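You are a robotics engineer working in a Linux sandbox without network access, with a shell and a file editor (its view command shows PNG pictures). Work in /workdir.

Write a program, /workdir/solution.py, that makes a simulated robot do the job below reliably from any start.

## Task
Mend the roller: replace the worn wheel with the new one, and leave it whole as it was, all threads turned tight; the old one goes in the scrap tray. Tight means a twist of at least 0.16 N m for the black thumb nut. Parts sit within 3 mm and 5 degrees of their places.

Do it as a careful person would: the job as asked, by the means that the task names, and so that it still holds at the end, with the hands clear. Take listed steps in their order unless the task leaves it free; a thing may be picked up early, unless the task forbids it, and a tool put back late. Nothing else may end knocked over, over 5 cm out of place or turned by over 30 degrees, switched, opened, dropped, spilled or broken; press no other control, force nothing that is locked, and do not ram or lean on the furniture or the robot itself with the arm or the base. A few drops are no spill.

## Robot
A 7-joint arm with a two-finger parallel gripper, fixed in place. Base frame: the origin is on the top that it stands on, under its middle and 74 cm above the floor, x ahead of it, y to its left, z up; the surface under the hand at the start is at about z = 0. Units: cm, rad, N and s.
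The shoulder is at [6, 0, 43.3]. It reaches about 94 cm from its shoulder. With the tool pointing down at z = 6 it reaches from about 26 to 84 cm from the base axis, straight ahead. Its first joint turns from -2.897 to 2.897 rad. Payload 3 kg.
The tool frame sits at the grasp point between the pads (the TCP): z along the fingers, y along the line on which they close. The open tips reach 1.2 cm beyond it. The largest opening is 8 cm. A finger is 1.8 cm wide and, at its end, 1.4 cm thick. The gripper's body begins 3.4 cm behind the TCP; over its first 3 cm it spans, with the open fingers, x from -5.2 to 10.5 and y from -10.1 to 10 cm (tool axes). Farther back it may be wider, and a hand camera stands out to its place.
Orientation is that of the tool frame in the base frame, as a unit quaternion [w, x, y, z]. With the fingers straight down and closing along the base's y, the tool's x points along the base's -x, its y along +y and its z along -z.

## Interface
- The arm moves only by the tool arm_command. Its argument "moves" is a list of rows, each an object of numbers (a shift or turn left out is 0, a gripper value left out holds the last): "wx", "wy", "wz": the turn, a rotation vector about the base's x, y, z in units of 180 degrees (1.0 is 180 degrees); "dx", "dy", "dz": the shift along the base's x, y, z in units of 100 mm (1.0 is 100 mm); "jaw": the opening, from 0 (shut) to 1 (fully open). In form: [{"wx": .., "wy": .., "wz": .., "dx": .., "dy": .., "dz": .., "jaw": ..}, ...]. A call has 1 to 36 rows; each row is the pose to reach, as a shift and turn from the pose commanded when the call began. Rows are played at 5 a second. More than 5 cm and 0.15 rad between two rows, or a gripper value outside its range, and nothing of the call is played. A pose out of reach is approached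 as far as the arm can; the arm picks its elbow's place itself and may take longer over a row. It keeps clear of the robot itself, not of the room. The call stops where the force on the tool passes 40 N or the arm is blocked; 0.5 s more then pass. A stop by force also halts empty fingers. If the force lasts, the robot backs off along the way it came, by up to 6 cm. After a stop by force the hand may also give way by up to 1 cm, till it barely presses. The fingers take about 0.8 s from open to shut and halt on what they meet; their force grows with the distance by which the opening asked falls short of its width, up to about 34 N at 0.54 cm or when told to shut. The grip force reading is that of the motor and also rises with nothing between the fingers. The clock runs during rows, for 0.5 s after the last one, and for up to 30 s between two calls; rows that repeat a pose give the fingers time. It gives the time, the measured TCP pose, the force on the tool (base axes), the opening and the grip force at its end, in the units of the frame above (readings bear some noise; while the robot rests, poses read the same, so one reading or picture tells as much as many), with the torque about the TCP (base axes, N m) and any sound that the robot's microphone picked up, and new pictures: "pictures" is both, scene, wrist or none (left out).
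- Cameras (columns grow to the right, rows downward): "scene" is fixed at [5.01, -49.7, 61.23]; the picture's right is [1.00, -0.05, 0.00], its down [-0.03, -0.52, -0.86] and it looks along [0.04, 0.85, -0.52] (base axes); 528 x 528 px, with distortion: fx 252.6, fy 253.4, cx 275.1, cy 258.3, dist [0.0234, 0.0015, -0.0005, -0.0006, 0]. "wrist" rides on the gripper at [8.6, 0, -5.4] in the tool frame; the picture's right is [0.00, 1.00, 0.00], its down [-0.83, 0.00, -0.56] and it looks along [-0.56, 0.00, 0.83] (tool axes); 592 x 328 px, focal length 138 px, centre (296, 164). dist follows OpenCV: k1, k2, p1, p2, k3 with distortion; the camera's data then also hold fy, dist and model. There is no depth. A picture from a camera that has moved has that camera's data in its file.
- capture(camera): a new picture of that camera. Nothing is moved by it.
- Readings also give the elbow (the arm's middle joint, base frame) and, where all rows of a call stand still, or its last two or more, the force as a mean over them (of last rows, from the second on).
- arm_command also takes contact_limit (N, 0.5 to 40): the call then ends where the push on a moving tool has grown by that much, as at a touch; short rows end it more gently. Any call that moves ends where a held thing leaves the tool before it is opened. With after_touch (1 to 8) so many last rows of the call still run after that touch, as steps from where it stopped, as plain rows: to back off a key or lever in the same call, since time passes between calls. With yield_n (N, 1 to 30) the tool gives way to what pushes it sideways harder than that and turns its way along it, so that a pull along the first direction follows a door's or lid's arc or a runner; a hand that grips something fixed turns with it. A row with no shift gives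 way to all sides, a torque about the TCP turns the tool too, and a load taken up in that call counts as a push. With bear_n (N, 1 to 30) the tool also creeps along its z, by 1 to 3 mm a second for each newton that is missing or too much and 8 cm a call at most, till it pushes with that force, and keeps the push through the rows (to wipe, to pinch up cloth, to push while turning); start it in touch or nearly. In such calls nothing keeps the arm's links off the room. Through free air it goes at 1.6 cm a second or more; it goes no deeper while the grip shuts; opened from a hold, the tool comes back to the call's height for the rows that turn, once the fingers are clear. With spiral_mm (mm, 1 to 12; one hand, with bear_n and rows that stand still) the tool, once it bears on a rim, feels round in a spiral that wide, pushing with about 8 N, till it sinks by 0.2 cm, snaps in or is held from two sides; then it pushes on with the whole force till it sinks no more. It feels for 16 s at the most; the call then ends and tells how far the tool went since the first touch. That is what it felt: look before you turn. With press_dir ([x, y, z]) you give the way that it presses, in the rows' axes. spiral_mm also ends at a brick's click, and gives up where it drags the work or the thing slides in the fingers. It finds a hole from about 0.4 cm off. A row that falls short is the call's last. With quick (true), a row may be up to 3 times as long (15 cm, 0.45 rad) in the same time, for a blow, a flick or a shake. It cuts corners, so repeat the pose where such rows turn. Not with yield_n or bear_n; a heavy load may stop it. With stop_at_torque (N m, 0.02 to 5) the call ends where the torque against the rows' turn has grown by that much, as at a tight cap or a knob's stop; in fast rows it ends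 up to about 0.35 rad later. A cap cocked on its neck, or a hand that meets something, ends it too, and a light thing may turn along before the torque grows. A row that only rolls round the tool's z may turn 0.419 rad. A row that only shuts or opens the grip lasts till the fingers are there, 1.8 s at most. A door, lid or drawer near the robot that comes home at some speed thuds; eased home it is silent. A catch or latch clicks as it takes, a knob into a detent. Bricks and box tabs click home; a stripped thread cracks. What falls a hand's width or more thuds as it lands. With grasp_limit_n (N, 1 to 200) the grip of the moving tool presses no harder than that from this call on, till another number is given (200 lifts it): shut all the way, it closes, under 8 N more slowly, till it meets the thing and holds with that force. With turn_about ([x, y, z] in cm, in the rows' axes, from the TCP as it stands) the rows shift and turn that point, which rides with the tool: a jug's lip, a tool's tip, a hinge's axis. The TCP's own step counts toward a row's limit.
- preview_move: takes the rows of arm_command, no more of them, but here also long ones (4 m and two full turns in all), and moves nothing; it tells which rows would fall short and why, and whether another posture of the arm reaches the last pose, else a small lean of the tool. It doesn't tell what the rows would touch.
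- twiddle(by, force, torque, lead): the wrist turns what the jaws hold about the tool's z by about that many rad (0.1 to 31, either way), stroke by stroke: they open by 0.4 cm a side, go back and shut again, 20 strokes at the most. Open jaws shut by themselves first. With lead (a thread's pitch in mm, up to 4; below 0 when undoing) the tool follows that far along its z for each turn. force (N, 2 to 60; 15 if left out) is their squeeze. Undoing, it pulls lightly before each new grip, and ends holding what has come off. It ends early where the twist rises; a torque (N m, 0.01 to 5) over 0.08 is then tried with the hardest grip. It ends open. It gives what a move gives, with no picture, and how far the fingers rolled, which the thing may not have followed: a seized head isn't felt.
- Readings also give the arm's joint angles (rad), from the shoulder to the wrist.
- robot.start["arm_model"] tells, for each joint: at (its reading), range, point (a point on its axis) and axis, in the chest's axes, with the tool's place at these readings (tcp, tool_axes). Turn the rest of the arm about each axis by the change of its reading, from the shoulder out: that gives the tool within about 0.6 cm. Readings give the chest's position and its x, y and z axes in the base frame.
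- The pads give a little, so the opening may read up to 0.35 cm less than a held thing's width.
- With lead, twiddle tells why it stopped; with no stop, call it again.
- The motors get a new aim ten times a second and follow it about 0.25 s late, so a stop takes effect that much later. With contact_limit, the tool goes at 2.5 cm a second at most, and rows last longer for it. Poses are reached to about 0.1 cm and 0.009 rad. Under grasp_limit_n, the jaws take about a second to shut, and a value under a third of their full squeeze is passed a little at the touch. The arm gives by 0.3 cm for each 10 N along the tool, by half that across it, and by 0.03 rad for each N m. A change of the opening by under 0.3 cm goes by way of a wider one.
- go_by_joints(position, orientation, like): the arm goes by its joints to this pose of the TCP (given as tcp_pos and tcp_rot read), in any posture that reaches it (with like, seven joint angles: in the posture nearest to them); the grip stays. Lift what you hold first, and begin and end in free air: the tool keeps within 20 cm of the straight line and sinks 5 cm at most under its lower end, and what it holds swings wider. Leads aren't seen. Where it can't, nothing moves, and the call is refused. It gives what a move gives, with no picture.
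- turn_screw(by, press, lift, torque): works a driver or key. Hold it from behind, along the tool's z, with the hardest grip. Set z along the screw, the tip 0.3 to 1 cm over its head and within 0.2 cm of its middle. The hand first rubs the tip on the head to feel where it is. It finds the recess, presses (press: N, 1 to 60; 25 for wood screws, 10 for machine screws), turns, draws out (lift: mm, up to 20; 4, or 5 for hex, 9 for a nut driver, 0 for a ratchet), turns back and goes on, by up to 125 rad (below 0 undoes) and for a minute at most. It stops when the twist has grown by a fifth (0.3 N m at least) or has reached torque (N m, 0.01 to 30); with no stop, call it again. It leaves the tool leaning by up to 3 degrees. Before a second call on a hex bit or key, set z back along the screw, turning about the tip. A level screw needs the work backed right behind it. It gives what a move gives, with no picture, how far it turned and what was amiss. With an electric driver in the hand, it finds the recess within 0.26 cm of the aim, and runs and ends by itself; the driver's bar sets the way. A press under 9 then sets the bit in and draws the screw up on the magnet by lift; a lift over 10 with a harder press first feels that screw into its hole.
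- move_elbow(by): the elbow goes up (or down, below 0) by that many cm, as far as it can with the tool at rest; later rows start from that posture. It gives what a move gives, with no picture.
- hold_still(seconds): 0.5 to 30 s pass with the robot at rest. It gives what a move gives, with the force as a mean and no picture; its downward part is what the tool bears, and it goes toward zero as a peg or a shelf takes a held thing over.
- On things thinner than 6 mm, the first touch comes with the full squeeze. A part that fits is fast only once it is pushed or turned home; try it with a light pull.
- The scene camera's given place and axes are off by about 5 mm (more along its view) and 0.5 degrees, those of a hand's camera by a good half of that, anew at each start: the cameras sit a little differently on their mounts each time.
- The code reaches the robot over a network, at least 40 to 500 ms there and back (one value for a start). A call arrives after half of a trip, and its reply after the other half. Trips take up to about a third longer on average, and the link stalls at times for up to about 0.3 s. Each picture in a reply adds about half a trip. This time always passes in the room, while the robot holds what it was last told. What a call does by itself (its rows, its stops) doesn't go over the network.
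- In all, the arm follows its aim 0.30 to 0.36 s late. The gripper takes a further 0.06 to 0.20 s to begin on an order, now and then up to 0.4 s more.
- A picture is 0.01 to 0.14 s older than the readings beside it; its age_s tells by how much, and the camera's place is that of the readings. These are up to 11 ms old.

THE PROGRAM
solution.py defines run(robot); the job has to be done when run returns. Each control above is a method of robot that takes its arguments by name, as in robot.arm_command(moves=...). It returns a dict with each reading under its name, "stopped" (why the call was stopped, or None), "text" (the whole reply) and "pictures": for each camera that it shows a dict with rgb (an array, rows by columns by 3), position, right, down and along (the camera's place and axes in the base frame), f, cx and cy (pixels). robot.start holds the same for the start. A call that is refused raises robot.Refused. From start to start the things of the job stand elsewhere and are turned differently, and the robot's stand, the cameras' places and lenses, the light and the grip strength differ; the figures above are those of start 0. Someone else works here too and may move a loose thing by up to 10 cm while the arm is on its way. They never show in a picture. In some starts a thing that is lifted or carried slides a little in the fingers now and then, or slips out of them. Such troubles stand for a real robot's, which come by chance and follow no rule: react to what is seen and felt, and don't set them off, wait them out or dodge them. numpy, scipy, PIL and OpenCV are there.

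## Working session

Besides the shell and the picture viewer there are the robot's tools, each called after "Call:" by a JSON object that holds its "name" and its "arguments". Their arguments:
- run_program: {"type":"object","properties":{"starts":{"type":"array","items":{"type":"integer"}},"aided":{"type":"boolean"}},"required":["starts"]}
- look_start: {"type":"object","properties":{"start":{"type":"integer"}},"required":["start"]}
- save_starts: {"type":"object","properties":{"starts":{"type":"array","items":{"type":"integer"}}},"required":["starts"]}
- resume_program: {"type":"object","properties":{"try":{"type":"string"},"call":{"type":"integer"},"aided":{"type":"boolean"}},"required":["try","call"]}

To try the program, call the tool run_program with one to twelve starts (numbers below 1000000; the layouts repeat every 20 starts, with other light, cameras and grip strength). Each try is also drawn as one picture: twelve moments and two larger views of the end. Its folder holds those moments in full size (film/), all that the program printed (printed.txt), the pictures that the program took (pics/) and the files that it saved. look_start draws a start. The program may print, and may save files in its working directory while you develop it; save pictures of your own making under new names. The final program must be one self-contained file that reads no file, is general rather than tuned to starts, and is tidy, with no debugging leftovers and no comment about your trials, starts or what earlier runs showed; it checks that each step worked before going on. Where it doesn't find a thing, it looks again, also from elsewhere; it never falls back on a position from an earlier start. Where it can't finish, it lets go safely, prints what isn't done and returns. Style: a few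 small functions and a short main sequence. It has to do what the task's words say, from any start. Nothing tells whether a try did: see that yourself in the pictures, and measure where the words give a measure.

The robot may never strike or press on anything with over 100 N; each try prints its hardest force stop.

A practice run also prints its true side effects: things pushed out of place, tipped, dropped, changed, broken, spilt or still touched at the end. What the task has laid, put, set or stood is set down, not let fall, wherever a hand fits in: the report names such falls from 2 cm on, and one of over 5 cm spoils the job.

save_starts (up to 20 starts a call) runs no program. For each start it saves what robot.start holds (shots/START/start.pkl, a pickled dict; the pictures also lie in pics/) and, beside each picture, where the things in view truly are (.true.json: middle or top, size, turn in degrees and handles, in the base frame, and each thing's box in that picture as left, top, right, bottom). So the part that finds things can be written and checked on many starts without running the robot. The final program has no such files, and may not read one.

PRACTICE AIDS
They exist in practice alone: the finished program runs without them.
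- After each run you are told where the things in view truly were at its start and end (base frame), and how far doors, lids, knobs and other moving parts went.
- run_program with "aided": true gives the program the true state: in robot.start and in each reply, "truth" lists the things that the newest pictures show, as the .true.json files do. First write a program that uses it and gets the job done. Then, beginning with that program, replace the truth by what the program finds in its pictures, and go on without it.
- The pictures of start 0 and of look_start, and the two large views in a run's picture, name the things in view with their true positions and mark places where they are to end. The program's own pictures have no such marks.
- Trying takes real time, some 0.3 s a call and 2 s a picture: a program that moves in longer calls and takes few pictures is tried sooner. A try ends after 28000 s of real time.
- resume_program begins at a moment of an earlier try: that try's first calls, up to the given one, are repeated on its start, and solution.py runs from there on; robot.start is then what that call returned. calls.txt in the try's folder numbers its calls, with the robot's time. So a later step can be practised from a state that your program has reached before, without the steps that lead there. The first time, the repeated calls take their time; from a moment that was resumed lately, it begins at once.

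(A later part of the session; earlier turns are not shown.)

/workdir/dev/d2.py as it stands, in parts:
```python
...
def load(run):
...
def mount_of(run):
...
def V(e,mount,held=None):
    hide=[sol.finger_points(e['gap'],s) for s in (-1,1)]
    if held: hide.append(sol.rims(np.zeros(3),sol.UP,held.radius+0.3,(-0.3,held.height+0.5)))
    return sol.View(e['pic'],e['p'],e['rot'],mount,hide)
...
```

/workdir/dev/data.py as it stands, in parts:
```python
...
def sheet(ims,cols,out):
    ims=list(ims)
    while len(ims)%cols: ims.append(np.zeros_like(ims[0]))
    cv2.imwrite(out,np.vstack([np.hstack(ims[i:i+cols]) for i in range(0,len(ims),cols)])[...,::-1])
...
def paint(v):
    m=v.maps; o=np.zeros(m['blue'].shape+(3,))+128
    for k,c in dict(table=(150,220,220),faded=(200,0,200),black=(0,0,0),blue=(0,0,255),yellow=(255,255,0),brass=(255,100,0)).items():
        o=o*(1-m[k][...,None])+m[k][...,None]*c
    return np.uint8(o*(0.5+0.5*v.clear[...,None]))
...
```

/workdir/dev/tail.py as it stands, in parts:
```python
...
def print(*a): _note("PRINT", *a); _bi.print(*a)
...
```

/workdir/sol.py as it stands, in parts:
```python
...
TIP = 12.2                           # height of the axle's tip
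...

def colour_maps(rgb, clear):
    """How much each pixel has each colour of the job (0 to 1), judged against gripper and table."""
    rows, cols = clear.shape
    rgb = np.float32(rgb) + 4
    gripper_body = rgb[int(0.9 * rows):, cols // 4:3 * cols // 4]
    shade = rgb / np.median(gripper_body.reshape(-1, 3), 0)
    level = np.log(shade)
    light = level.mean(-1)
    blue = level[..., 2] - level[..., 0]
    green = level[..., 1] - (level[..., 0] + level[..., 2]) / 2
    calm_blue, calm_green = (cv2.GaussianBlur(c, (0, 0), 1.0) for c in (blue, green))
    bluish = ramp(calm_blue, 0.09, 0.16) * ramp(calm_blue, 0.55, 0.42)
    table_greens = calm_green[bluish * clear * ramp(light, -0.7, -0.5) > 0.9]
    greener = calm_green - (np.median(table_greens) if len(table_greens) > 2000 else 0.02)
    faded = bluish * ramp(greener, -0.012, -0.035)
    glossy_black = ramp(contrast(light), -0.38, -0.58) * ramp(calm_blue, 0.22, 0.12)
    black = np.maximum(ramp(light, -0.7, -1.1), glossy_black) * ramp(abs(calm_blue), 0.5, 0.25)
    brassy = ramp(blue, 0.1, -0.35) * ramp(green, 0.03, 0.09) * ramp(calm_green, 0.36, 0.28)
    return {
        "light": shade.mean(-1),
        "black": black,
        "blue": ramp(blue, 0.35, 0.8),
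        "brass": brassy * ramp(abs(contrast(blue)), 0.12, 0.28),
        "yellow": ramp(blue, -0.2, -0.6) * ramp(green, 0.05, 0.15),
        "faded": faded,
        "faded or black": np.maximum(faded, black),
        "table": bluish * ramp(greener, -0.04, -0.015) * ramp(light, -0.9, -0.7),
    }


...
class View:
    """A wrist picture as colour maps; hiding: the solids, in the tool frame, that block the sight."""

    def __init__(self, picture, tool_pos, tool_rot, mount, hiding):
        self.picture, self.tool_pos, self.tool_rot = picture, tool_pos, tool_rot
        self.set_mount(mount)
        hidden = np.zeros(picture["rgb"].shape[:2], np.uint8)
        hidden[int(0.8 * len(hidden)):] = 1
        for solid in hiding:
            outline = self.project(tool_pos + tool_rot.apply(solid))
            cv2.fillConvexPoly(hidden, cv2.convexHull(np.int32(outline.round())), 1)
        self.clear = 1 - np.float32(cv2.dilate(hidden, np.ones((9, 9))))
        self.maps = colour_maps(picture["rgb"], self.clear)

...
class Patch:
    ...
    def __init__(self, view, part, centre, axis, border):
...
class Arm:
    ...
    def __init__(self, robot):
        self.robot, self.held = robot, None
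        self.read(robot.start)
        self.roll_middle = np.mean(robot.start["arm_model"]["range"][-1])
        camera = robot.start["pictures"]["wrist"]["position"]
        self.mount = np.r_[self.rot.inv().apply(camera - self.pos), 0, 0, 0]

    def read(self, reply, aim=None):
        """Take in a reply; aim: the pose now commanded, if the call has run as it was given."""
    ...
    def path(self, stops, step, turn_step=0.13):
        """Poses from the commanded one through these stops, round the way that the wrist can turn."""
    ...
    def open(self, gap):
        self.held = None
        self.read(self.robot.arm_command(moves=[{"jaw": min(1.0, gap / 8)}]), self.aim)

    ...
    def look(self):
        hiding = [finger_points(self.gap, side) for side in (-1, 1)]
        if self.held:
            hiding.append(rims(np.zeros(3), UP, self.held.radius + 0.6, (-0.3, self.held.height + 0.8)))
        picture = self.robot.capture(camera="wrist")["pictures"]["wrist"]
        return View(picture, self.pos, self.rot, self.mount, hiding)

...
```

```bash
cd /workdir && cat src/f_job.py
```

```text
# ---------------------------------------------------------------- looking round

def locate_tray(arm):
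    """Look round from where the hand is, then from either side of it, till the tray shows."""
    arm.rise(SURVEY)
    start = bearing(arm.pos)
    for side in (0.0, 0.5, -0.5):
        place = 48 * np.array([np.cos(start + side), np.sin(start + side)]) if side else arm.pos
        for turn in (0.0, 1.3, -1.3):
            view = arm.look_from(place, max(SURVEY, arm.aim[0][2]), turn)
            tray = find_tray(view, place, 50)
            if tray.match > 0.55:
                return tray, view
    raise Setback("the scrap tray is nowhere to be seen")


def locate_roller(arm, tray):
    """Look from several places by the tray till the roller shows; gives its place and the views."""
    views = []
    for nearer, turn in ((0.9, 0.0), (1.0, 0.8), (1.0, -0.8), (0.8, 1.2), (0.8, -1.2), (0.9, 3.0)):
        views.append(arm.look_from(nearer * tray.centre, SURVEY, turn))
        axle = spot_roller(views, tray.centre) if len(views) > 1 else None
        if axle is not None:
            return axle, views
    raise Setback("the roller is nowhere to be seen")


def survey(arm):
    """Find tray and roller, calibrate the camera on the axle, and map the table."""
    tray, first_view = locate_tray(arm)
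    axle, by_tray = locate_roller(arm, tray)
    stations = ((SURVEY, 3.0), (SURVEY, 1.0), (22, 0.0), (14.5, -1.5), (14.5, 1.6), (14.5, 0.0))
    by_axle = [arm.look_from(axle, height, turn) for height, turn in stations]
    axle, arm.mount = calibrate(by_axle, axle, arm.mount)
    return Bench([first_view] + by_tray + by_axle, axle, find_tray(by_tray[0], tray.centre, 10))


def persist(arm, step):
    """Run a step, and begin it anew after each setback."""
    for _ in range(TRIES):
        try:
            return step()
        except (Setback, arm.robot.Refused) as setback:
            reason = str(setback)
            print(f"Setback: {reason}.")
    raise Trouble(reason)


# ---------------------------------------------------------------- handling the parts

class Job:
    """The steps of the repair. Each raises Setback where its check fails."""

    def __init__(self, arm, bench):
        self.arm, self.bench = arm, bench
        self.upright = down(bearing(bench.axle))
        self.last = {part: Pose(self.on_axle(part.seat), UP, 1.0) for part in (NUT, COLLAR, WORN, NEW)}
        self.in_hand = None              # pose of the held part in the tool frame
        self.tried = []                  # orientations of the grasps that have just failed

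    def on_axle(self, height):
        return at_height(self.bench.axle, height)

    def route(self, place, rot, height):
        """The stops on the way to this height over a place: above the roller, turning where there is room."""
        start, start_rot = self.arm.aim
        stops = [(start, start_rot), (place, rot)]
        if (rot * start_rot.inv()).magnitude() > 0.05:
            first, second = self.bench.turning_place(start), self.bench.turning_place(place)
            stops[1:1] = [(first, start_rot), (first, erect(start_rot)), (second, erect(rot)), (second, rot)]
        cruise = max(CARRY, height, start[2])
        stops = [(at_height(pos, cruise), turned) for pos, turned in stops] + [(at_height(place, height), rot)]
        return [(pos, turned) for (pos, turned), before in zip(stops, [self.arm.aim] + stops)
                if np.linalg.norm(pos - before[0]) > 0.1 or (turned * before[1].inv()).magnitude() > 0.005]

    def travel(self, place, rot, height=CARRY):
        for stop in self.route(place, rot, height):
            self.arm.move(*stop)

    def look_at(self, place, height=CARRY, turn=0.0):
        place = self.bench.turning_place(place)
        self.travel(place, down(bearing(place) + turn), height)
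        return self.arm.look()

    def first_in_reach(self, ways):
        """The first of these poses (TCP, orientation) that the arm reaches with a little to spare."""
        for tcp, rot in ways[:60]:
            if self.arm.reaches(self.route(1.015 * tcp, rot, tcp[2])):
                return tcp, rot
        raise Setback("the place is out of reach")

    # ------------------------------------------------------------ finding

    def vantages(self, part):
        """Views for a search: from over the part's last place first, then from all round."""
        bench, last = self.bench, self.last[part].centre
        yield self.look_at(last)
        for place, height in ((last, 24), (bench.yard, 24), (bench.axle, SURVEY), (bench.tray.centre, 24)):
            for turn in (0.0, 1.6, 3.1, -1.6):
                yield self.look_at(place, height, turn)

    def footings(self, part, view):
        """Points on which the view suggests that the part lies: on the table, then on the roller."""
        bench, last = self.bench, self.last[part].centre
        tops = bench.points + UP * (part.height + 0.2)
        score = likeness(view, part, tops) - 0.005 * distance(tops, last)
        score[(bench.room < 0.3) | bench.look_alikes.get(part, False)] = 0
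        feet = [at_height(top, 0.0) for top in peaks(score, tops, 0.15)[:4]]
        for level in LEDGES:
            tops = grid(bench.axle, 6, level + part.height)
            score = likeness(view, part, tops) * (distance(tops, bench.axle) < 3)
            feet += [at_height(top, level) for top in peaks(score, tops, 0.3)]
        return feet

    def inspect(self, part, foot):
        """Look at a place from side after side; gives the pose that two views agree on best, and these."""
        views, found = [self.look_at(foot)], []
        for turn in (1.6, 3.1, -1.6, 0.0):
            views = [views[-1], self.look_at(foot, CARRY, turn)]
            found.append((fit_loose(part, views, foot, self.last[part].axis), views))
            if found[-1][0].match > 0.7:
                break
        return max(found, key=lambda pair: pair[0].match)

    def find(self, part):
        """The part's pose and the views that show it."""
        half = UP * part.height / 2
        for view in self.vantages(part):
            guesses = [fit_part(part, [view], foot + half, UP, (2, 2, 0)) for foot in self.footings(part, view)]
            guesses.sort(key=lambda guess: 0.02 * distance(guess.centre, self.last[part].centre) - guess.match)
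            for guess in [guess for guess in guesses if guess.match > 0.4][:3]:
                pose, views = self.inspect(part, guess.centre - half)
                if pose.match > 0.5:
                    self.last[part] = pose
                    return pose, views
        raise Setback(f"the {part.name} is nowhere to be seen")

    # ------------------------------------------------------------ taking

    def grip(self, part, pose):
        """Shut the fingers, which centre the part between them, and note how it sits."""
        self.arm.close_on(part)
        to_tool, unmoved = self.arm.rot.inv(), np.array([1, 0, 1])
        axis = to_tool.apply(pose.axis.round() if abs(pose.axis[2]) > 0.998 else pose.axis) * unmoved
        self.in_hand = Pose(to_tool.apply(pose.centre - self.arm.pos) * unmoved, axis / np.linalg.norm(axis), 1.0)
        self.tried = []

    def pick_up(self, part, pose, views):
        """Take a loose part, after a last look from close by."""
        arm = self.arm
        tcp, rot = self.first_in_reach(self.bench.holds(part, pose, views[-1], self.tried))
        offset = rot.inv().apply(pose.centre - tcp)[0]
        self.tried.append(rot)
        self.travel(tcp, rot)
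        arm.open(opening(part))
        arm.move(tcp + 4 * UP, contact_limit=8)
        close = arm.look()
        seen = fit_part(part, views + [close], pose.centre, pose.axis, (0.5, 0.5, 0.5))
        if seen.match > max(0.6, pose.match - 0.12):
            pose = seen
        elif close.sample("table", grid(pose.centre, 0.6 * part.radius, pose.centre[2], 0.2)).mean() > 0.25:
            self.tried = []
            raise Setback(f"the {part.name} is no longer where it lay")
        tcp = grasp_point(part, pose, rot, offset)
        arm.move(tcp + 3 * UP, step=0.5, contact_limit=8)
        if arm.feel(tcp, step=0.3, contact_limit=5):
            if arm.pos[2] > tcp[2] + 0.45:
                raise Setback(f"the fingers met something beside the {part.name}")
            arm.rise(arm.pos[2] + 0.25)
        self.grip(part, pose)
        arm.rise(tcp[2] + 3, step=1.0)

    def unscrew(self):
        for _ in range(8):
            said = self.arm.work(self.arm.robot.twiddle, by=-31, force=20, lead=-PITCH)
            if "come off" in said:
                return
            if said:
                raise Setback(f"unscrewing stopped: {said}")
        raise Setback("the nut does not come off")

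    def take_off(self, part, pose):
        """Draw a part off the axle; the nut is unscrewed first."""
        arm, middle = self.arm, max(part.seat, pose.centre[2])
        self.travel(self.bench.axle, self.upright)
        arm.open(opening(part) + 0.6)
        arm.move(self.on_axle(middle + part.grip + 2), contact_limit=8)
        arm.move(self.on_axle(middle + part.grip), step=0.4, contact_limit=8)
        self.bench.stack = [other for other in self.bench.stack if other != part]
        if part == NUT:
            self.unscrew()
            middle = arm.pos[2] - part.grip
        self.grip(part, Pose(self.on_axle(middle), np.copysign(UP, pose.axis[2]), 1.0))
        arm.move(self.on_axle(TIP + part.height / 2 + part.grip + 1), step=0.5, contact_limit=20)

    def fetch(self, part):
        """Take the part from wherever it is. Held aslant, it is put down flatter and taken anew."""
        for _ in range(5):
            pose, views = (self.last[part], []) if part in self.bench.stack else self.find(part)
            if distance(pose.centre, self.bench.axle) < 0.6 and pose.centre[2] > ROLLER_BODY[1]:
                self.take_off(part, pose)
            else:
                self.pick_up(part, pose, views)
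            if tilt(part, self.upright.apply(self.in_hand.axis)) < 0.07:
                return
            self.park(part)
        raise Setback(f"the {part.name} does not come to lie flat")

    # ------------------------------------------------------------ putting

    def hover(self, part, foot, view):
        """Bring the held part over this point; gives the TCP at which it will stand on it."""
        tcp, rot = self.first_in_reach(self.bench.rests(part, self.in_hand, foot, view))
        self.travel(tcp, rot)
        self.arm.move(tcp + 5 * UP, contact_limit=5)
        return tcp

    def set_down(self, part, tcp):
        """Lower the held part till it touches, with the TCP about here, and let go."""
        arm = self.arm
        arm.move(tcp + 1.6 * UP, step=0.5, contact_limit=5)
        if not arm.feel(tcp - 1.5 * UP, step=0.2, contact_limit=3):
            raise Setback(f"nothing bears the {part.name}")
        self.last[part] = Pose(arm.pos + arm.rot.apply(self.in_hand.centre), arm.rot.apply(self.in_hand.axis), 1.0)
        arm.open(2 * part.radius + 1.2)
        arm.rise(arm.pos[2] + 4, step=1.0)

    def park(self, part):
        """Set the held part down on bare table."""
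        bench = self.bench
        view = self.look_at(bench.yard)
        place = bench.free_place(view.sample("table", bench.points) > 0.5, bench.yard, 5.5)
        self.set_down(part, self.hover(part, place, view))

    def note_tray(self, view):
        """Note where the view shows the tray; tell whether it has been moved."""
        before, tray = self.bench.tray, find_tray(view, self.bench.tray.centre, 14)
        if tray.match < 0.2:
            raise Setback("the scrap tray is out of sight")
        self.bench.tray = tray
        return distance(tray.centre, before.centre) > 1

    def is_scrapped(self, view):
        tray = self.bench.tray
        tops = grid(tray.centre, 10, TRAY_FLOOR + WORN.height)
        return np.max(likeness(view, WORN, tops) * (tray_outline(tops, tray.centre, tray.yaw) < -2)) > 0.4

    def scrap(self, part):
        """Set the held wheel down in the middle of the tray, and see that it lies there."""
        for _ in range(4):
            view = self.look_at(self.bench.axle, 24)
            self.note_tray(view)
            tcp = self.hover(part, at_height(self.bench.tray.centre, TRAY_FLOOR), view)
            if not self.note_tray(self.arm.look()):
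                self.set_down(part, tcp)
                if self.is_scrapped(self.arm.look()):
                    return
                break
        raise Setback(f"the {part.name} is not lying in the tray")

    def slide_on(self, part, middle):
        """Bring the held part over the axle and feel it down till its middle is at this height."""
        arm, rot = self.arm, self.upright
        home = rest_point(part, self.in_hand, rot, self.on_axle(middle - part.height / 2))
        self.travel(home, rot)
        arm.move(rest_point(part, self.in_hand, rot, self.on_axle(TIP + 0.9)), step=0.5)
        arm.feel(home - 0.6 * UP, step=0.2, contact_limit=3)
        for attempt, width in enumerate((2.5, 3, 5, 7, 3)):
            if arm.pos[2] < home[2] + 0.5 and (attempt > 0 or part != NUT):
                break
            arm.work(arm.robot.arm_command, moves=[{}] * 3, bear_n=8, spiral_mm=width)
        if distance(arm.pos, home) > 0.9 or arm.pos[2] > home[2] + 0.5:
            raise Setback(f"the {part.name} does not go on the axle")
        if part == NUT and arm.pos[2] < home[2] - 0.42:
            self.in_hand = self.in_hand._replace(axis=-self.in_hand.axis)
            raise Setback("the nut slides over its thread, as it does when upside down")
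        self.last[part] = Pose(self.on_axle(middle), UNKNOWN, 0.0)
        arm.open(opening(part))

    def tighten(self):
        """Run the nut down its thread till the twist is reached, and once more to be sure."""
        arm, turned, stops = self.arm, 0.0, 0
        for lift in (0.8, 0.0):
            arm.move(self.on_axle(NUT.seat + THREAD + NUT.grip + lift), step=0.3)
        while stops < 2:
            said = arm.work(arm.robot.twiddle, by=2 if stops else 31, force=20, lead=PITCH, torque=TIGHT)
            turned += abs(arm.reply["fingers rolled"])
            stops = stops + 1 if "rose to the torque" in said else 0
            if (said and not stops) or turned > 2 * THREAD_TURN:
                raise Setback("the nut does not take on its thread")

    def mount(self, part):
        """Put the held part on the axle, the nut tight, and see that it sits at its height."""
        self.slide_on(part, part.seat + (THREAD if part == NUT else 0.0))
        if part == NUT:
            self.tighten()
        self.arm.move(self.on_axle(14.5), step=0.5)
        pose = fit_part(part, [self.arm.look()], self.on_axle(part.seat), UP, (0, 0, 1), 0)
        if pose.match < 0.4 or not -0.5 < pose.centre[2] - part.seat < 0.3:
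            raise Setback(f"the {part.name} is not in its seat")
        self.bench.stack.append(part)

    # ------------------------------------------------------------ whole steps

    def clear_hand(self):
        self.arm.untwist(self.bench.yard)
        self.arm.rise(CARRY, step=1.5)
        if self.arm.held:
            self.park(self.arm.held)

    def shift(self, part, deliver):
        try:
            self.clear_hand()
            self.fetch(part)
            deliver(self, part)
        except Slip:
            self.last[part] = Pose(self.arm.pos, UNKNOWN, 0.0)
            self.arm.open(opening(part))
            self.arm.robot.hold_still(seconds=2)
            raise

    def confirm_scrap(self):
        """See that the worn wheel still lies in the tray, and put it back if it does not."""
        self.clear_hand()
        view = self.look_at(self.bench.tray.centre, SURVEY)
        self.note_tray(view)
        if not self.is_scrapped(view):
            self.shift(WORN, Job.scrap)


# ---------------------------------------------------------------- the repair

STEPS = (("take off the thumb nut", NUT, Job.park),
         ("take off the collar", COLLAR, Job.park),
         ("put the worn wheel in the scrap tray", WORN, Job.scrap),
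         ("fit the new wheel", NEW, Job.mount),
         ("fit the collar", COLLAR, Job.mount),
         ("screw the thumb nut on tight", NUT, Job.mount))


def withdraw(arm):
    """Lower anything still held till it is borne, let go, and lift the hand clear."""
    if arm.held:
        arm.held = None
        arm.feel(at_height(arm.aim[0], 1.0), step=0.3, contact_limit=3)
        arm.open(min(8, arm.gap + 1.5))
    arm.rise(SURVEY)


def run(robot):
    arm, to_do = Arm(robot), list(STEPS)
    try:
        job = Job(arm, persist(arm, lambda: survey(arm)))
        while to_do:
            persist(arm, lambda: job.shift(*to_do[0][1:]))
            to_do.pop(0)
        to_do.append(("make sure that the worn wheel lies in the scrap tray",))
        persist(arm, job.confirm_scrap)
        print("Done: the new wheel is on, the nut is tight and the worn wheel is in the scrap tray.")
    except Trouble as trouble:
        print(f"Stopped, as {trouble}. Not done: {'; '.join(step[0] for step in to_do)}.")
    try:
        persist(arm, lambda: withdraw(arm))
    except Trouble as trouble:
        print(f"The hand is not clear, as {trouble}.")
```

```bash
cd /workdir && cat dev/mk.sh dev/tail.py dev/x5.py dev/d2.py dev/ev.sh; ls dev runs | head -150
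```

```text
#!/bin/bash
cd /workdir; cat src/[a-z]_*.py > sol.py; cat sol.py dev/tail.py $1 > solution.py; python3 -c "import sol"


# ======== dev harness
import pickle as _pk, sys as _sys, traceback as _tb, time as _time, builtins as _bi
_LOG = []; _F = open("log.txt", "w")
def _note(*a): _bi.print(*a, file=_F, flush=True)
def print(*a): _note("PRINT", *a); _bi.print(*a)
class _Spy:
    def __init__(s, r):
        s._r = r; s.start = r.start; s.Refused = r.Refused; s.n = 0; s._keep("start", {}, r.start, "")
    def _keep(s, name, kw, rep, where):
        d = dict(rep); d["pictures"] = {k: dict(v, rgb=cv2.imencode(".png", v["rgb"])[1]) for k, v in (rep.get("pictures") or {}).items()}
        _LOG.append((name, kw, d, where))
    def __getattr__(s, name):
        f = getattr(s._r, name)
        def call(**kw):
            st = [x.name for x in _tb.extract_stack()[:-1] if x.filename == _tb.extract_stack()[-1].filename]
            where = ">".join(x for x in st if x not in ("run", "_run", "<module>", "feel", "move", "shift", "persist", "<lambda>", "g", "call"))
            rep = _HOOK(s._r, name, kw, st, f) if _HOOK else f(**kw)
            s.n += 1; s._keep(name, kw, rep, where)
            if name == "preview_move": _note(s.n, where, "PREVIEW", rep["text"][:300].replace("\n", " | "))
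            elif name == "capture": _note(s.n, where, "PIC")
            else: _note(s.n, where, name if name != "arm_command" else len(kw["moves"]), rep["clock"], rep["tcp_pos"], "gap", rep["finger_gap"], "F", rep["wrist_force"], rep.get("fingers rolled", ""), (rep["stopped"] or "")[:60])
            return rep
        return call
def _wrap(name):
    f = globals()[name]
    def g(*a, **k):
        r = f(*a, **k)
        if name in ("fit_part", "fit_loose"): _note("    " + name[4:], a[0].name, len(a[1]), r.centre.round(2), "tilt %.0f match %.2f" % (np.degrees(np.arccos(np.clip(r.axis[2], -1, 1))), r.match)) if name == "fit_loose" or not any(x.name == "fit_loose" for x in _tb.extract_stack()) else None
        else: _note("    " + name, r)
        return r
    globals()[name] = g
for _n in ("fit_part", "fit_loose", "find_tray", "calibrate", "spot_roller"): _wrap(_n)
_HOOK = None
_run = run
def run(robot):
    np.set_printoptions(precision=2, suppress=True, linewidth=200)
    try: _run(_Spy(robot))
    except Exception: _note(_tb.format_exc()); raise
    finally: _pk.dump(_LOG, open("log.pkl", "wb"))

SEED = 1; CHANCE = 0.7; PARTS = None
_names = {"thumb nut": "black thumb nut"}
_travel = Job.travel
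_state = dict(rng=None, done=set(), busy=False)
def _truth(arm, part):
    for cam in ("scene", "wrist"):
        for t in arm.robot._r.capture(camera=cam).get("truth", []):
            if t["name"] == _names.get(part.name, part.name) and "centre" in t: return t["centre"], t["tilt"]
def travel(self, place, rot, height=CARRY):
    arm, S = self.arm, _state
    if S["rng"] is None: S["rng"] = np.random.default_rng(int(abs(self.bench.axle[0] * 1000) + abs(arm.mount[0] * 1000)) + SEED)
    rng, part = S["rng"], arm.held
    key = (part, len(self.bench.stack), NEW in self.bench.stack)
    if part and key not in S["done"] and (PARTS is None or part in PARTS):
        S["done"].add(key)
        if rng.random() < CHANCE:
            arm.rise(CARRY)
            t = rng.random() ** 2
            p = arm.aim[0][:2] * (1 - t) + place[:2] * t + rng.normal(0, 1.5, 2)
            lean = rng.uniform(-1.0, 0.3) if self.bench.room_at(p)[0] > 12 else 0
            r = arm.aim[1] * Rotation.from_euler("y", -lean)
            arm.feel(at_height(p, CARRY + 1), r)
            arm.open(2 * part.radius + 1)
            arm.robot.hold_still(seconds=4)
            arm.feel(at_height(p, CARRY + 1), erect(r))
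            _note("HOOK dropped", part.name, "at", p, "lean %.2f" % lean, "->", _truth(arm, part), "axle", self.bench.axle)
            raise Slip("gremlin")
    return _travel(self, place, rot, height)
Job.travel = travel
"""loader for unaided logs"""
import pickle, glob, cv2, numpy as np, sys, time
sys.path.insert(0,'/workdir'); sys.path.insert(0,'/workdir/dev')
import sol
from data import sheet, paint, overlay, topview
from scipy.spatial.transform import Rotation as Rot
np.set_printoptions(precision=2,suppress=True,linewidth=200)
def load(run):
    L=pickle.load(open(run+'/log.pkl','rb')); out={}; last=None
    for n,(name,kw,rep,where) in enumerate(L):
        if 'tcp_pos' in rep and name not in('capture','preview_move'): last=rep
        if name=='capture':
            cam=list(rep['pictures'])[0]
            pic=dict(rep['pictures'][cam]); pic['rgb']=cv2.imdecode(pic['rgb'],1)
            out[n]=dict(pic=pic,cam=cam,p=np.array(last['tcp_pos']),rot=Rot.from_quat(np.roll(last['tcp_rot'],-1)),gap=last['finger_gap'],where=where,n=n)
    return out,L
def mount_of(run):
    import re,os
    if os.path.exists(run+'/mount.pkl'): return pickle.load(open(run+'/mount.pkl','rb'))
    lines=open(run+'/log.txt').read().split('\n')
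    for k,l in enumerate(lines):
        if l.strip().startswith('calibrate'):
            x=[float(a) for a in re.findall(r'-?\d+\.\d*(?:e-?\d+)?',l)]
            ns=[int(l.split()[0]) for l in lines[:k] if l.endswith('PIC')][-6:]
            E,L=load(run); e=E[ns[0]]; m0=np.r_[e['rot'].inv().apply(e['pic']['position']-e['p']),0,0,0]
            r=sol.calibrate([V(E[n],m0) for n in ns],np.array(x[:2]),m0)
            pickle.dump(r,open(run+'/mount.pkl','wb')); return r
def V(e,mount,held=None):
    hide=[sol.finger_points(e['gap'],s) for s in (-1,1)]
    if held: hide.append(sol.rims(np.zeros(3),sol.UP,held.radius+0.3,(-0.3,held.height+0.5)))
    return sol.View(e['pic'],e['p'],e['rot'],mount,hide)
def bench_of(run):
    import re
    E,L=load(run); ax,m=mount_of(run)
    lines=open(run+'/log.txt').read().split('\n'); k=[i for i,l in enumerate(lines) if l.strip().startswith('calibrate')][0]
    ns=[int(l.split()[0]) for l in lines[:k] if l.endswith('PIC')]
    x=[float(a) for a in re.findall(r'-?\d+\.\d*',lines[k+1].replace('float64','').replace('float32',''))]
    return sol.Bench([V(E[n],m) for n in ns],ax,sol.Tray(np.array(x[:2]),x[2],1.0)),E,L,m
#!/bin/bash
# short event list of runs
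for d in "$@"; do echo "== $d $(grep -c PIC $d/log.txt) pics, spirals $(grep -c 'slide_on>work' $d/log.txt), parks $(grep -c 'park>look_at>look' $d/log.txt), previews $(grep -c PREVIEW $d/log.txt), loose $(grep '^    loose' $d/log.txt | awk '{printf "%s/%s ", $(NF-2), $NF}'), seats $(grep -A1 'mount>look' $d/log.txt | grep part | sed 's/.*\[//; s/\]//' | awk '{printf "%s/%s ", $3, $NF}'), rolled $(grep 'tighten>work' $d/log.txt | sed 's/.*\] //' | awk '{s+=$1} END {print s}')"; grep -E "PRINT|Error|HOOK" $d/log.txt | grep -v "PRINT Done" | cut -c1-200; done
dev:
base.py
d2.py
data.py
e1.py
e2.py
e3.py
e4.py
e5.py
e6.py
e7.py
ev.sh
mk.sh
mont.py
mounts.pkl
pr.sh
slides.py
t1.py
t10.py
t11.py
t12.py
t13.py
t14.py
t15.py
t2.py
t3.py
t4.py
t5.py
t6.py
t7.py
t8.py
t9.py
t_cal.py
t_fit.py
tail.py
x1.py
x2.py
x3.py
x4.py
x5.py

runs:
002_start0
003_start0
004_start0
005_start0
006_start0
007_start0
008_start0
009_start0
010_start1
010_start2
010_start5
011_start10
011_start11
011_start12
011_start13
011_start15
011_start19
011_start3
011_start4
011_start6
011_start7
011_start8
011_start9
012_start0
013_start1
013_start11
013_start12
013_start15
013_start19
013_start2
013_start3
013_start5
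013_start6
013_start7
013_start8
013_start9
014_start2
014_start3
015_start2
015_start3
016_start2
017_start12
017_start3
018_start0
019_start0
019_start12
019_start14
019_start16
019_start17
019_start18
019_start19
019_start7
020_start18
021_start0
021_start11
021_start12
021_start2
021_start3
021_start7
```

```bash
cd /workdir && cat > dev/t20.py <<'EOF'
from d2 import *
import sys
for run in sys.argv[1:]:
    E,L=load(run); print(run)
    for n,e in E.items():
        if e['cam']!='wrist': continue
        rgb=np.float32(e['pic']['rgb'])+4
        rows,cols=rgb.shape[:2]
        g=np.median(rgb[int(0.9*rows):,cols//4:3*cols//4].reshape(-1,3),0)
        t=np.median(rgb[int(0.3*rows):int(0.7*rows),cols//4:3*cols//4].reshape(-1,3),0)
        lv=np.log(g); lt=np.log(t)
        print(n,e['where'][-30:],'z %.1f'%e['p'][2],'grip',g,'b %.3f g %.3f'%(lv[2]-lv[0],lv[1]-(lv[0]+lv[2])/2),'| mid',t,'b %.3f g %.3f'%(lt[2]-lt[0],lt[1]-(lt[0]+lt[2])/2))
EOF
cd dev && python3 t20.py ../runs/021_start0 | head -70
```

```text
../runs/021_start0
3 vey>locate_tray>look_from>look z 32.0 grip [165. 171. 173.] b 0.047 g 0.012 | mid [120. 140. 140.] b 0.154 g 0.077
5 y>locate_roller>look_from>look z 32.0 grip [132. 140. 142.] b 0.073 g 0.022 | mid [115. 128. 133.] b 0.145 g 0.034
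7 y>locate_roller>look_from>look z 32.0 grip [181.  186.5 186. ] b 0.027 g 0.016 | mid [133. 150. 146.] b 0.093 g 0.074
9 survey>look_from>look z 32.1 grip [128. 134. 132.] b 0.031 g 0.030 | mid [121. 137. 153.] b 0.235 g 0.007
11 survey>look_from>look z 32.0 grip [168. 173. 172.] b 0.024 g 0.018 | mid [112. 128. 135.] b 0.187 g 0.040
13 survey>look_from>look z 22.0 grip [159. 168. 169.] b 0.061 g 0.025 | mid [113. 129. 138.] b 0.200 g 0.032
15 survey>look_from>look z 14.5 grip [127. 137. 142.] b 0.112 g 0.020 | mid [101. 114. 117.] b 0.147 g 0.048
18 survey>look_from>look z 14.5 grip [133. 138. 137.] b 0.030 g 0.022 | mid [ 94. 108. 117.] b 0.219 g 0.029
20 survey>look_from>look z 14.5 grip [132. 139. 140.] b 0.059 g 0.022 | mid [ 91. 105. 113.] b 0.217 g 0.035
41 tch>find>vantages>look_at>look z 17.1 grip [147. 156. 158.] b 0.072 g 0.023 | mid [111. 133. 141.] b 0.239 g 0.061
43 etch>find>inspect>look_at>look z 17.1 grip [160. 167. 170.] b 0.061 g 0.013 | mid [120. 139. 149.] b 0.216 g 0.039
45 etch>find>inspect>look_at>look z 17.1 grip [131. 139. 141.] b 0.074 g 0.022 | mid [119. 138. 158.] b 0.283 g 0.006
51 fetch>pick_up>look z 5.6 grip [131. 143. 148.] b 0.122 g 0.027 | mid [114. 137. 151.] b 0.281 g 0.043
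59 park>look_at>look z 17.1 grip [146. 154. 156.] b 0.066 g 0.020 | mid [108. 130. 141.] b 0.267 g 0.052
76 park>look_at>look z 17.1 grip [154. 162. 165.] b 0.069 g 0.016 | mid [113. 137. 149.] b 0.277 g 0.054
100 tch>find>vantages>look_at>look z 17.1 grip [131. 138. 140.] b 0.066 g 0.019 | mid [ 97. 112. 121.] b 0.221 g 0.033
102 tch>find>vantages>look_at>look z 23.8 grip [158. 166. 167.] b 0.055 g 0.022 | mid [113. 131. 138.] b 0.200 g 0.048
105 etch>find>inspect>look_at>look z 17.1 grip [162. 169. 171.] b 0.054 g 0.015 | mid [112. 134. 146.] b 0.265 g 0.047
107 etch>find>inspect>look_at>look z 17.0 grip [136. 144. 146.] b 0.071 g 0.022 | mid [122. 144. 163.] b 0.290 g 0.021
115 fetch>pick_up>look z 7.3 grip [ 98.  112.5 121. ] b 0.211 g 0.033 | mid [ 99. 118. 134.] b 0.303 g 0.024
120 tch>find>vantages>look_at>look z 17.0 grip [172. 179. 182.] b 0.057 g 0.012 | mid [118. 141. 154.] b 0.266 g 0.045
122 etch>find>inspect>look_at>look z 17.1 grip [133. 140. 142.] b 0.065 g 0.019 | mid [100. 116. 124.] b 0.215 g 0.041
124 etch>find>inspect>look_at>look z 17.0 grip [145. 151. 149.] b 0.027 g 0.027 | mid [109. 125. 138.] b 0.236 g 0.019
126 etch>find>inspect>look_at>look z 17.0 grip [123. 129. 128.] b 0.040 g 0.028 | mid [115. 135. 144.] b 0.225 g 0.048
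129 etch>find>inspect>look_at>look z 17.0 grip [123. 133. 137.] b 0.108 g 0.024 | mid [105. 119. 123.] b 0.158 g 0.046
131 etch>find>inspect>look_at>look z 17.0 grip [135. 143. 145.] b 0.071 g 0.022 | mid [102. 119. 126.] b 0.211 g 0.048
133 etch>find>inspect>look_at>look z 17.1 grip [148. 156. 157.] b 0.059 g 0.023 | mid [117. 132. 137.] b 0.158 g 0.042
135 etch>find>inspect>look_at>look z 17.0 grip [133. 138. 135.] b 0.015 g 0.029 | mid [105. 120. 130.] b 0.214 g 0.027
137 etch>find>inspect>look_at>look z 17.1 grip [111. 117. 116.] b 0.044 g 0.031 | mid [107. 125. 135.] b 0.232 g 0.039
140 etch>find>inspect>look_at>look z 17.1 grip [137. 148. 152.] b 0.104 g 0.025 | mid [105. 123. 130.] b 0.214 g 0.051
142 etch>find>inspect>look_at>look z 16.9 grip [130. 137. 138.] b 0.060 g 0.023 | mid [102. 115. 119.] b 0.154 g 0.043
145 tch>find>vantages>look_at>look z 24.1 grip [171. 178. 180.] b 0.051 g 0.014 | mid [112. 133. 141.] b 0.230 g 0.057
147 tch>find>vantages>look_at>look z 24.0 grip [158. 164. 165.] b 0.043 g 0.016 | mid [126. 147. 167.] b 0.282 g 0.013
150 etch>find>inspect>look_at>look z 16.9 grip [170. 177. 181.] b 0.063 g 0.009 | mid [122. 143. 155.] b 0.239 g 0.039
152 etch>find>inspect>look_at>look z 16.9 grip [123. 131. 133.] b 0.078 g 0.024 | mid [115. 134. 153.] b 0.286 g 0.010
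159 fetch>pick_up>look z 7.7 grip [ 98. 112. 121.] b 0.211 g 0.028 | mid [ 99. 119. 133.] b 0.295 g 0.036
164 tch>find>vantages>look_at>look z 17.1 grip [163. 170. 172.] b 0.054 g 0.015 | mid [112. 134. 146.] b 0.265 g 0.047
166 etch>find>inspect>look_at>look z 17.1 grip [132. 139. 140.] b 0.059 g 0.022 | mid [103. 117. 121.] b 0.161 g 0.047
168 etch>find>inspect>look_at>look z 17.1 grip [132. 136. 134.] b 0.015 g 0.022 | mid [103.  119.  128.5] b 0.221 g 0.034
170 etch>find>inspect>look_at>look z 17.0 grip [116. 122. 122.] b 0.050 g 0.025 | mid [112. 131. 141.] b 0.230 g 0.042
173 etch>find>inspect>look_at>look z 16.9 grip [127. 136. 140.] b 0.097 g 0.020 | mid [ 96. 113. 119.] b 0.215 g 0.056
175 etch>find>inspect>look_at>look z 17.0 grip [141. 149. 150.] b 0.062 g 0.024 | mid [111. 125. 130.] b 0.158 g 0.040
178 tch>find>vantages>look_at>look z 24.0 grip [189. 196. 199.] b 0.052 g 0.011 | mid [125. 148. 156.] b 0.222 g 0.058
181 etch>find>inspect>look_at>look z 17.1 grip [171. 179. 182.] b 0.062 g 0.015 | mid [119. 142. 155.] b 0.264 g 0.045
183 etch>find>inspect>look_at>look z 17.0 grip [146. 155. 158.] b 0.079 g 0.020 | mid [132. 156. 176.] b 0.288 g 0.023
191 fetch>pick_up>look z 7.3 grip [107. 123. 133.] b 0.218 g 0.031 | mid [107. 127. 146.] b 0.311 g 0.016
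196 tch>find>vantages>look_at>look z 17.1 grip [154. 160. 163.] b 0.057 g 0.010 | mid [106. 127. 139.] b 0.271 g 0.045
198 etch>find>inspect>look_at>look z 17.0 grip [145. 153. 154.] b 0.060 g 0.024 | mid [113. 128. 133.] b 0.163 g 0.043
200 etch>find>inspect>look_at>look z 17.0 grip [143. 148. 145.] b 0.014 g 0.027 | mid [112. 129. 139.] b 0.216 g 0.033
202 etch>find>inspect>look_at>look z 17.1 grip [108. 114. 114.] b 0.054 g 0.027 | mid [105. 123. 132.] b 0.229 g 0.044
205 etch>find>inspect>look_at>look z 17.0 grip [130. 139. 143.] b 0.095 g 0.019 | mid [ 98. 116. 123.] b 0.227 g 0.055
207 etch>find>inspect>look_at>look z 17.1 grip [148. 156. 157.] b 0.059 g 0.023 | mid [116. 131. 136.] b 0.159 g 0.042
210 tch>find>vantages>look_at>look z 24.1 grip [179. 186. 188.] b 0.049 g 0.014 | mid [116. 138. 147.] b 0.237 g 0.055
213 etch>find>inspect>look_at>look z 16.9 grip [157. 164. 166.] b 0.056 g 0.016 | mid [117. 140. 155.] b 0.281 g 0.039
215 etch>find>inspect>look_at>look z 17.1 grip [160. 169. 171.] b 0.066 g 0.021 | mid [129. 148. 166.] b 0.252 g 0.011
222 fetch>pick_up>look z 8.1 grip [104. 119. 128.] b 0.208 g 0.031 | mid [100. 120. 141.] b 0.344 g 0.011
227 tch>find>vantages>look_at>look z 17.0 grip [166. 173. 176.] b 0.058 g 0.012 | mid [123. 148. 164.] b 0.288 g 0.041
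229 etch>find>inspect>look_at>look z 16.9 grip [159. 166. 168.] b 0.055 g 0.016 | mid [120. 144. 159.] b 0.281 g 0.042
231 etch>find>inspect>look_at>look z 17.1 grip [165. 174. 176.] b 0.065 g 0.021 | mid [130. 152. 169.] b 0.262 g 0.025
238 fetch>pick_up>look z 7.6 grip [109. 125. 134.] b 0.206 g 0.034 | mid [111. 132. 151.] b 0.308 g 0.019
243 tch>find>vantages>look_at>look z 17.1 grip [171. 178. 181.] b 0.057 g 0.012 | mid [127. 152. 169.] b 0.286 g 0.037
245 etch>find>inspect>look_at>look z 16.9 grip [171. 179. 181.] b 0.057 g 0.017 | mid [125. 150. 165.] b 0.278 g 0.044
247 etch>find>inspect>look_at>look z 16.9 grip [164. 173. 175.] b 0.065 g 0.021 | mid [134. 153. 173.] b 0.255 g 0.005
254 fetch>pick_up>look z 6.9 grip [101. 116. 124.] b 0.205 g 0.036 | mid [100. 119. 138.] b 0.322 g 0.013
259 tch>find>vantages>look_at>look z 17.0 grip [163. 169. 172.] b 0.054 g 0.009 | mid [120. 144. 160.] b 0.288 g 0.038
260 etch>find>inspect>look_at>look z 17.0 grip [157. 164. 166.] b 0.056 g 0.016 | mid [116. 140. 155.] b 0.290 g 0.043
262 etch>find>inspect>look_at>look z 17.1 grip [152. 159. 161.] b 0.058 g 0.016 | mid [121. 138. 155.] b 0.248 g 0.008
269 fetch>pick_up>look z 8.1 grip [105. 120. 129.] b 0.206 g 0.031 | mid [103. 123. 143.] b 0.328 g 0.013
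```

```bash
cd /workdir && cat dev/data.py | head -80; cat dev/t15.py; cat dev/x4.py; sed -n 1,60p runs/021_start7/log.txt | cut -c1-170 | tail -5
```

```text
import pickle, glob, cv2, numpy as np, sys, time
sys.path.insert(0,'/workdir')
import sol
from scipy.spatial.transform import Rotation as Rot
np.set_printoptions(precision=2,suppress=True,linewidth=200)
P={'black thumb nut':sol.NUT,'brass collar':sol.COLLAR,'new wheel':sol.NEW,'worn wheel':sol.WORN}
def load(run):
    L=pickle.load(open(run+'/log.pkl','rb'))
    for e in L: e['pic']['rgb']=cv2.imdecode(e['pic']['rgb'],1)
    return L
RUNS=sorted(glob.glob('runs/010_*')+glob.glob('runs/011_*'),key=lambda r:int(r.split('start')[1]))
def tru(e,name):
    for t in e['truth']:
        if t['name']==name and 'centre' in t: return t
def sheet(ims,cols,out):
    ims=list(ims)
    while len(ims)%cols: ims.append(np.zeros_like(ims[0]))
    cv2.imwrite(out,np.vstack([np.hstack(ims[i:i+cols]) for i in range(0,len(ims),cols)])[...,::-1])
def V(e,mount=None,held=None):
    hide=[sol.finger_points(e['gap'],s) for s in (-1,1)]
    if held: hide.append(sol.rims(sol.UP*held.grip,sol.UP,held.radius+0.3,(-held.height/2,held.height/2+0.3)))
    return sol.View(e['pic'],e['p'],Rot.from_matrix(e['R']),np.array([8.6,0,-5.44,0,0,0]) if mount is None else mount,hide)
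def paint(v):
    m=v.maps; o=np.zeros(m['blue'].shape+(3,))+128
    for k,c in dict(table=(150,220,220),faded=(200,0,200),black=(0,0,0),blue=(0,0,255),yellow=(255,255,0),brass=(255,100,0)).items():
        o=o*(1-m[k][...,None])+m[k][...,None]*c
    return np.uint8(o*(0.5+0.5*v.clear[...,None]))
def pick(L,tag,n=None): return [e for e in L if e['tag']==tag and (n is None or e['name']==n)]
def overlay(v,part,centre,axis=None,size=60,k=5,painted=False):
    axis=sol.UP if axis is None else axis
    centre=np.asarray(centre,float)
    u=np.clip(v.project(centre),0,[592,328]); x0,y0=np.int32(u-size//2)
    src=paint(v) if painted else v.picture['rgb']
    im=cv2.copyMakeBorder(src,200,200,200,200,0)[y0+200:y0+200+size,x0+200:x0+200+size]
    im=cv2.resize(im,None,fx=k,fy=k,interpolation=cv2.INTER_CUBIC)
    for rad,lev in ((part.radius,part.shown[1]),(part.radius,part.shown[0])):
        p=(v.project(sol.rims(centre,axis,rad,(lev,)))-[x0,y0]+0.5)*k-0.5
        cv2.polylines(im,[np.int32(p*8)],True,(255,0,0) if lev>0 else (0,255,0),1,cv2.LINE_AA,3)
    return im
def topview(v,pts):
    return cv2.remap(v.picture['rgb'],np.float32(np.clip(v.project(pts),-9,9999)),None,cv2.INTER_LINEAR)
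import sys,re; sys.path.insert(0,'dev')
from d2 import *
ims=[]
for run in sorted(glob.glob('runs/019_*')):
    E,L=load(run); ax,m=mount_of(run)
    lines=open(run+'/log.txt').read().split('\n'); o=[]
    for k,l in enumerate(lines):
        if 'loose thumb nut' in l or 'part thumb nut 3' in l:
            three='nut 3' in l
            c=np.array([float(x) for x in re.findall(r'-?\d+\.\d*',l)[:3]]); c[2]=0
            ns=[int(x.split()[0]) for x in lines[:k] if x.endswith('PIC')][-(3 if three else 2):]
            vs=[V(E[n],m) for n in ns]
            p=sol.fit_part(sol.NUT,vs,c+sol.UP*0.7) if three else sol.fit_loose(sol.NUT,vs,c,sol.UNKNOWN)
            o.append('%s%.0f z%.2f m%.2f(%s)'%('C' if three else '',p.axis[2],p.centre[2],p.match,l.split()[-1]))
            if run[-2:] in('14','19') and len(ims)<24: ims+=[overlay(vs[-1],sol.NUT,p.centre,p.axis,50,3,painted=pp) for pp in (False,True)]
    n=[n for n in E if E[n]['where'].endswith('mount>look')]
    if len(n)==3:
        p=sol.fit_part(sol.NUT,[V(E[n[-1]],m)],np.r_[ax,11.6],sol.UP,(0,0,1),0); o.append('seat %.2f m%.2f'%(p.centre[2],p.match))
    print(run,*o,sep=' | ')
sheet(ims,8,'v/a.png')

def bare_arm(robot):
    arm = Arm.__new__(Arm); arm.robot, arm.held = robot, None
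    arm.read(robot.hold_still(seconds=0.5)); arm.roll_middle = -0.785
    arm.mount = np.array([8.6, 0, -5.4, 0, 0, 0]); return arm
def _run(robot):
    arm = bare_arm(robot); axle = np.array([60.7, 21.3]); arm.rise(14); arm.open(0.3)
    u = np.array([-1, 1]) / 2 ** 0.5
    pts = [(x, y) for x in (-6.2, -5.4, -4.6, -3.8, -3.0) for y in (0, 2, 4, 6, 8, 9.5, 10.5)] + [(x, y) for x in (3.0, 3.8, 4.6, 6, 7.5, 9, 10.3, 11.1) for y in (0, 1.2, 1.8, 2.4, 3.2, 5, 8)]
    for x, y in sorted(pts, key=lambda p: np.arctan2(p[1], p[0])):
        if x > 5 and y > 5: continue
        r = np.hypot(x, y); tcp = axle + r * u
        best = None
        for s in (1, -1):
            # tool x = -yaw direction, tool y = yaw + 90 deg
            yaw = np.arctan2(-u[1], -u[0]) - np.arctan2(s * y, -x)
            turn = (yaw - bearing(tcp) + 2.3) % (2 * np.pi) - 2.3
            if -1.9 < turn < 3.4 and best is None: best = (s, turn)
        if best is None:
            tcp = axle + r * np.array([-1, 0.0]); yaw = -np.arctan2(y, -x); rot = down(yaw)
        else: rot = down(bearing(tcp) + best[1])
        try:
            arm.move(at_height(tcp, 10.2), rot, step=2)
            low = 2.5 if r > 5.5 else 5.9
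            hit = arm.feel(at_height(tcp, low), step=0.5, contact_limit=2.5)
            _note("PROBE", x, y, hit, arm.rot.inv().apply(np.r_[axle, 12.2] - arm.pos))
        except Setback as e: _note("SB", x, y, e)
        arm.aim = (at_height(tcp, arm.pos[2]), rot); arm.aim = arm.pos, arm.rot
        arm.feel(at_height(arm.pos, 10.2))
    arm.rise(30)
    for d in (2, 4, 6):
        n = np.array([np.cos(np.radians(-46)), np.sin(np.radians(-46))]); p = np.array([77.7, 3.8]) + n * (d - 9.65)
        arm.move(at_height(p, 30), down(np.radians(-46)))
        hit = arm.feel(at_height(p, 3), step=0.5, contact_limit=2)
        _note("LEAF", d, hit, arm.pos); arm.rise(30)
    part thumb nut 1 [46.54  0.41  0.7 ] tilt 0 match 0.00
46 fetch>find>inspect>look_at>travel>travel 14 283.4 [31.43, 17.62, 24.0] gap 4.6 F [0.1, -0.3, -0.3]  
47 fetch>find>inspect>look_at>travel>travel 5 285.3 [31.38, 17.71, 16.96] gap 4.6 F [0.8, 0.5, -0.2]  
48 fetch>find>inspect>look_at>look PIC
49 fetch>find>inspect>look_at>travel>travel 15 289.6 [31.34, 17.74, 17.0] gap 4.6 F [0.5, 0.7, 0.1]  
```

```bash
cd /workdir && cp -r src src_v2 && cp sol.py dev/sol_v2.py && python3 - <<'EOF'
import re
p='src/b_view.py'; s=open(p).read()
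s=s.replace('''def colour_maps(rgb, clear):
    """How much each pixel has each colour of the job (0 to 1), judged against gripper and table."""
    rows, cols = clear.shape
    rgb = np.float32(rgb) + 4
    gripper_body = rgb[int(0.9 * rows):, cols // 4:3 * cols // 4]
    shade = rgb / np.median(gripper_body.reshape(-1, 3), 0)
''','''def gripper_white(rgb):
    """The colour in which the gripper's white body shows at the foot of a wrist picture."""
    rows, cols = rgb.shape[:2]
    return np.median(rgb[int(0.9 * rows):, cols // 4:3 * cols // 4], (0, 1))


def colour_maps(rgb, white, clear):
    """How much each pixel has each colour of the job (0 to 1), judged against this white and the table."""
    shade = (np.float32(rgb) + 4) / np.float32(white + 4)
''')
s=s.replace("def __init__(self, picture, tool_pos, tool_rot, mount, hiding):","def __init__(self, picture, tool_pos, tool_rot, mount, white, hiding):")
s=s.replace('colour_maps(picture["rgb"], self.clear)','colour_maps(picture["rgb"], white, self.clear)')
open(p,'w').write(s)
p='src/e_arm.py'; s=open(p).read()
s=s.replace("self.robot, self.held = robot, None\n","self.robot, self.held, self.whites = robot, None, []\n")
s=s.replace('''        return View(picture, self.pos, self.rot, self.mount, hiding)''','''        if self.pos[2] > TIP:
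            self.whites.append(gripper_white(picture["rgb"]))
        return View(picture, self.pos, self.rot, self.mount, np.median(self.whites, 0), hiding)''')
open(p,'w').write(s)
p='dev/d2.py'; s=open(p).read()
s=s.replace("    return out,L\n","""    W=[]
    for e in out.values():
        if e['cam']=='wrist':
            if e['p'][2]>12.2: W.append(sol.gripper_white(e['pic']['rgb']))
            e['white']=np.median(W,0) if W else sol.gripper_white(e['pic']['rgb'])
    return out,L
""",1)
s=s.replace("return sol.View(e['pic'],e['p'],e['rot'],mount,hide)","return sol.View(e['pic'],e['p'],e['rot'],mount,sol.gripper_white(e['pic']['rgb']) if OLD[0] else e['white'],hide)")
s=s.replace("def load(run):","OLD=[False]\ndef load(run):")
open(p,'w').write(s)
EOF
dev/mk.sh && cat > dev/t21.py <<'EOF'
import sys; sys.path.insert(0,'dev')
from d2 import *
run=sys.argv[1]; E,L=load(run); ax,m=mount_of(run); ims=[]
for n in map(int,sys.argv[2:]):
    e=E[n]; ims.append(e['pic']['rgb'])
    for o in (True,False):
        OLD[0]=o; ims.append(paint(V(e,m)))
sheet(ims,3,'v/a.png')
EOF
python3 dev/t21.py runs/021_start0 3 15 159 191 227
```

```text
(no output)
```

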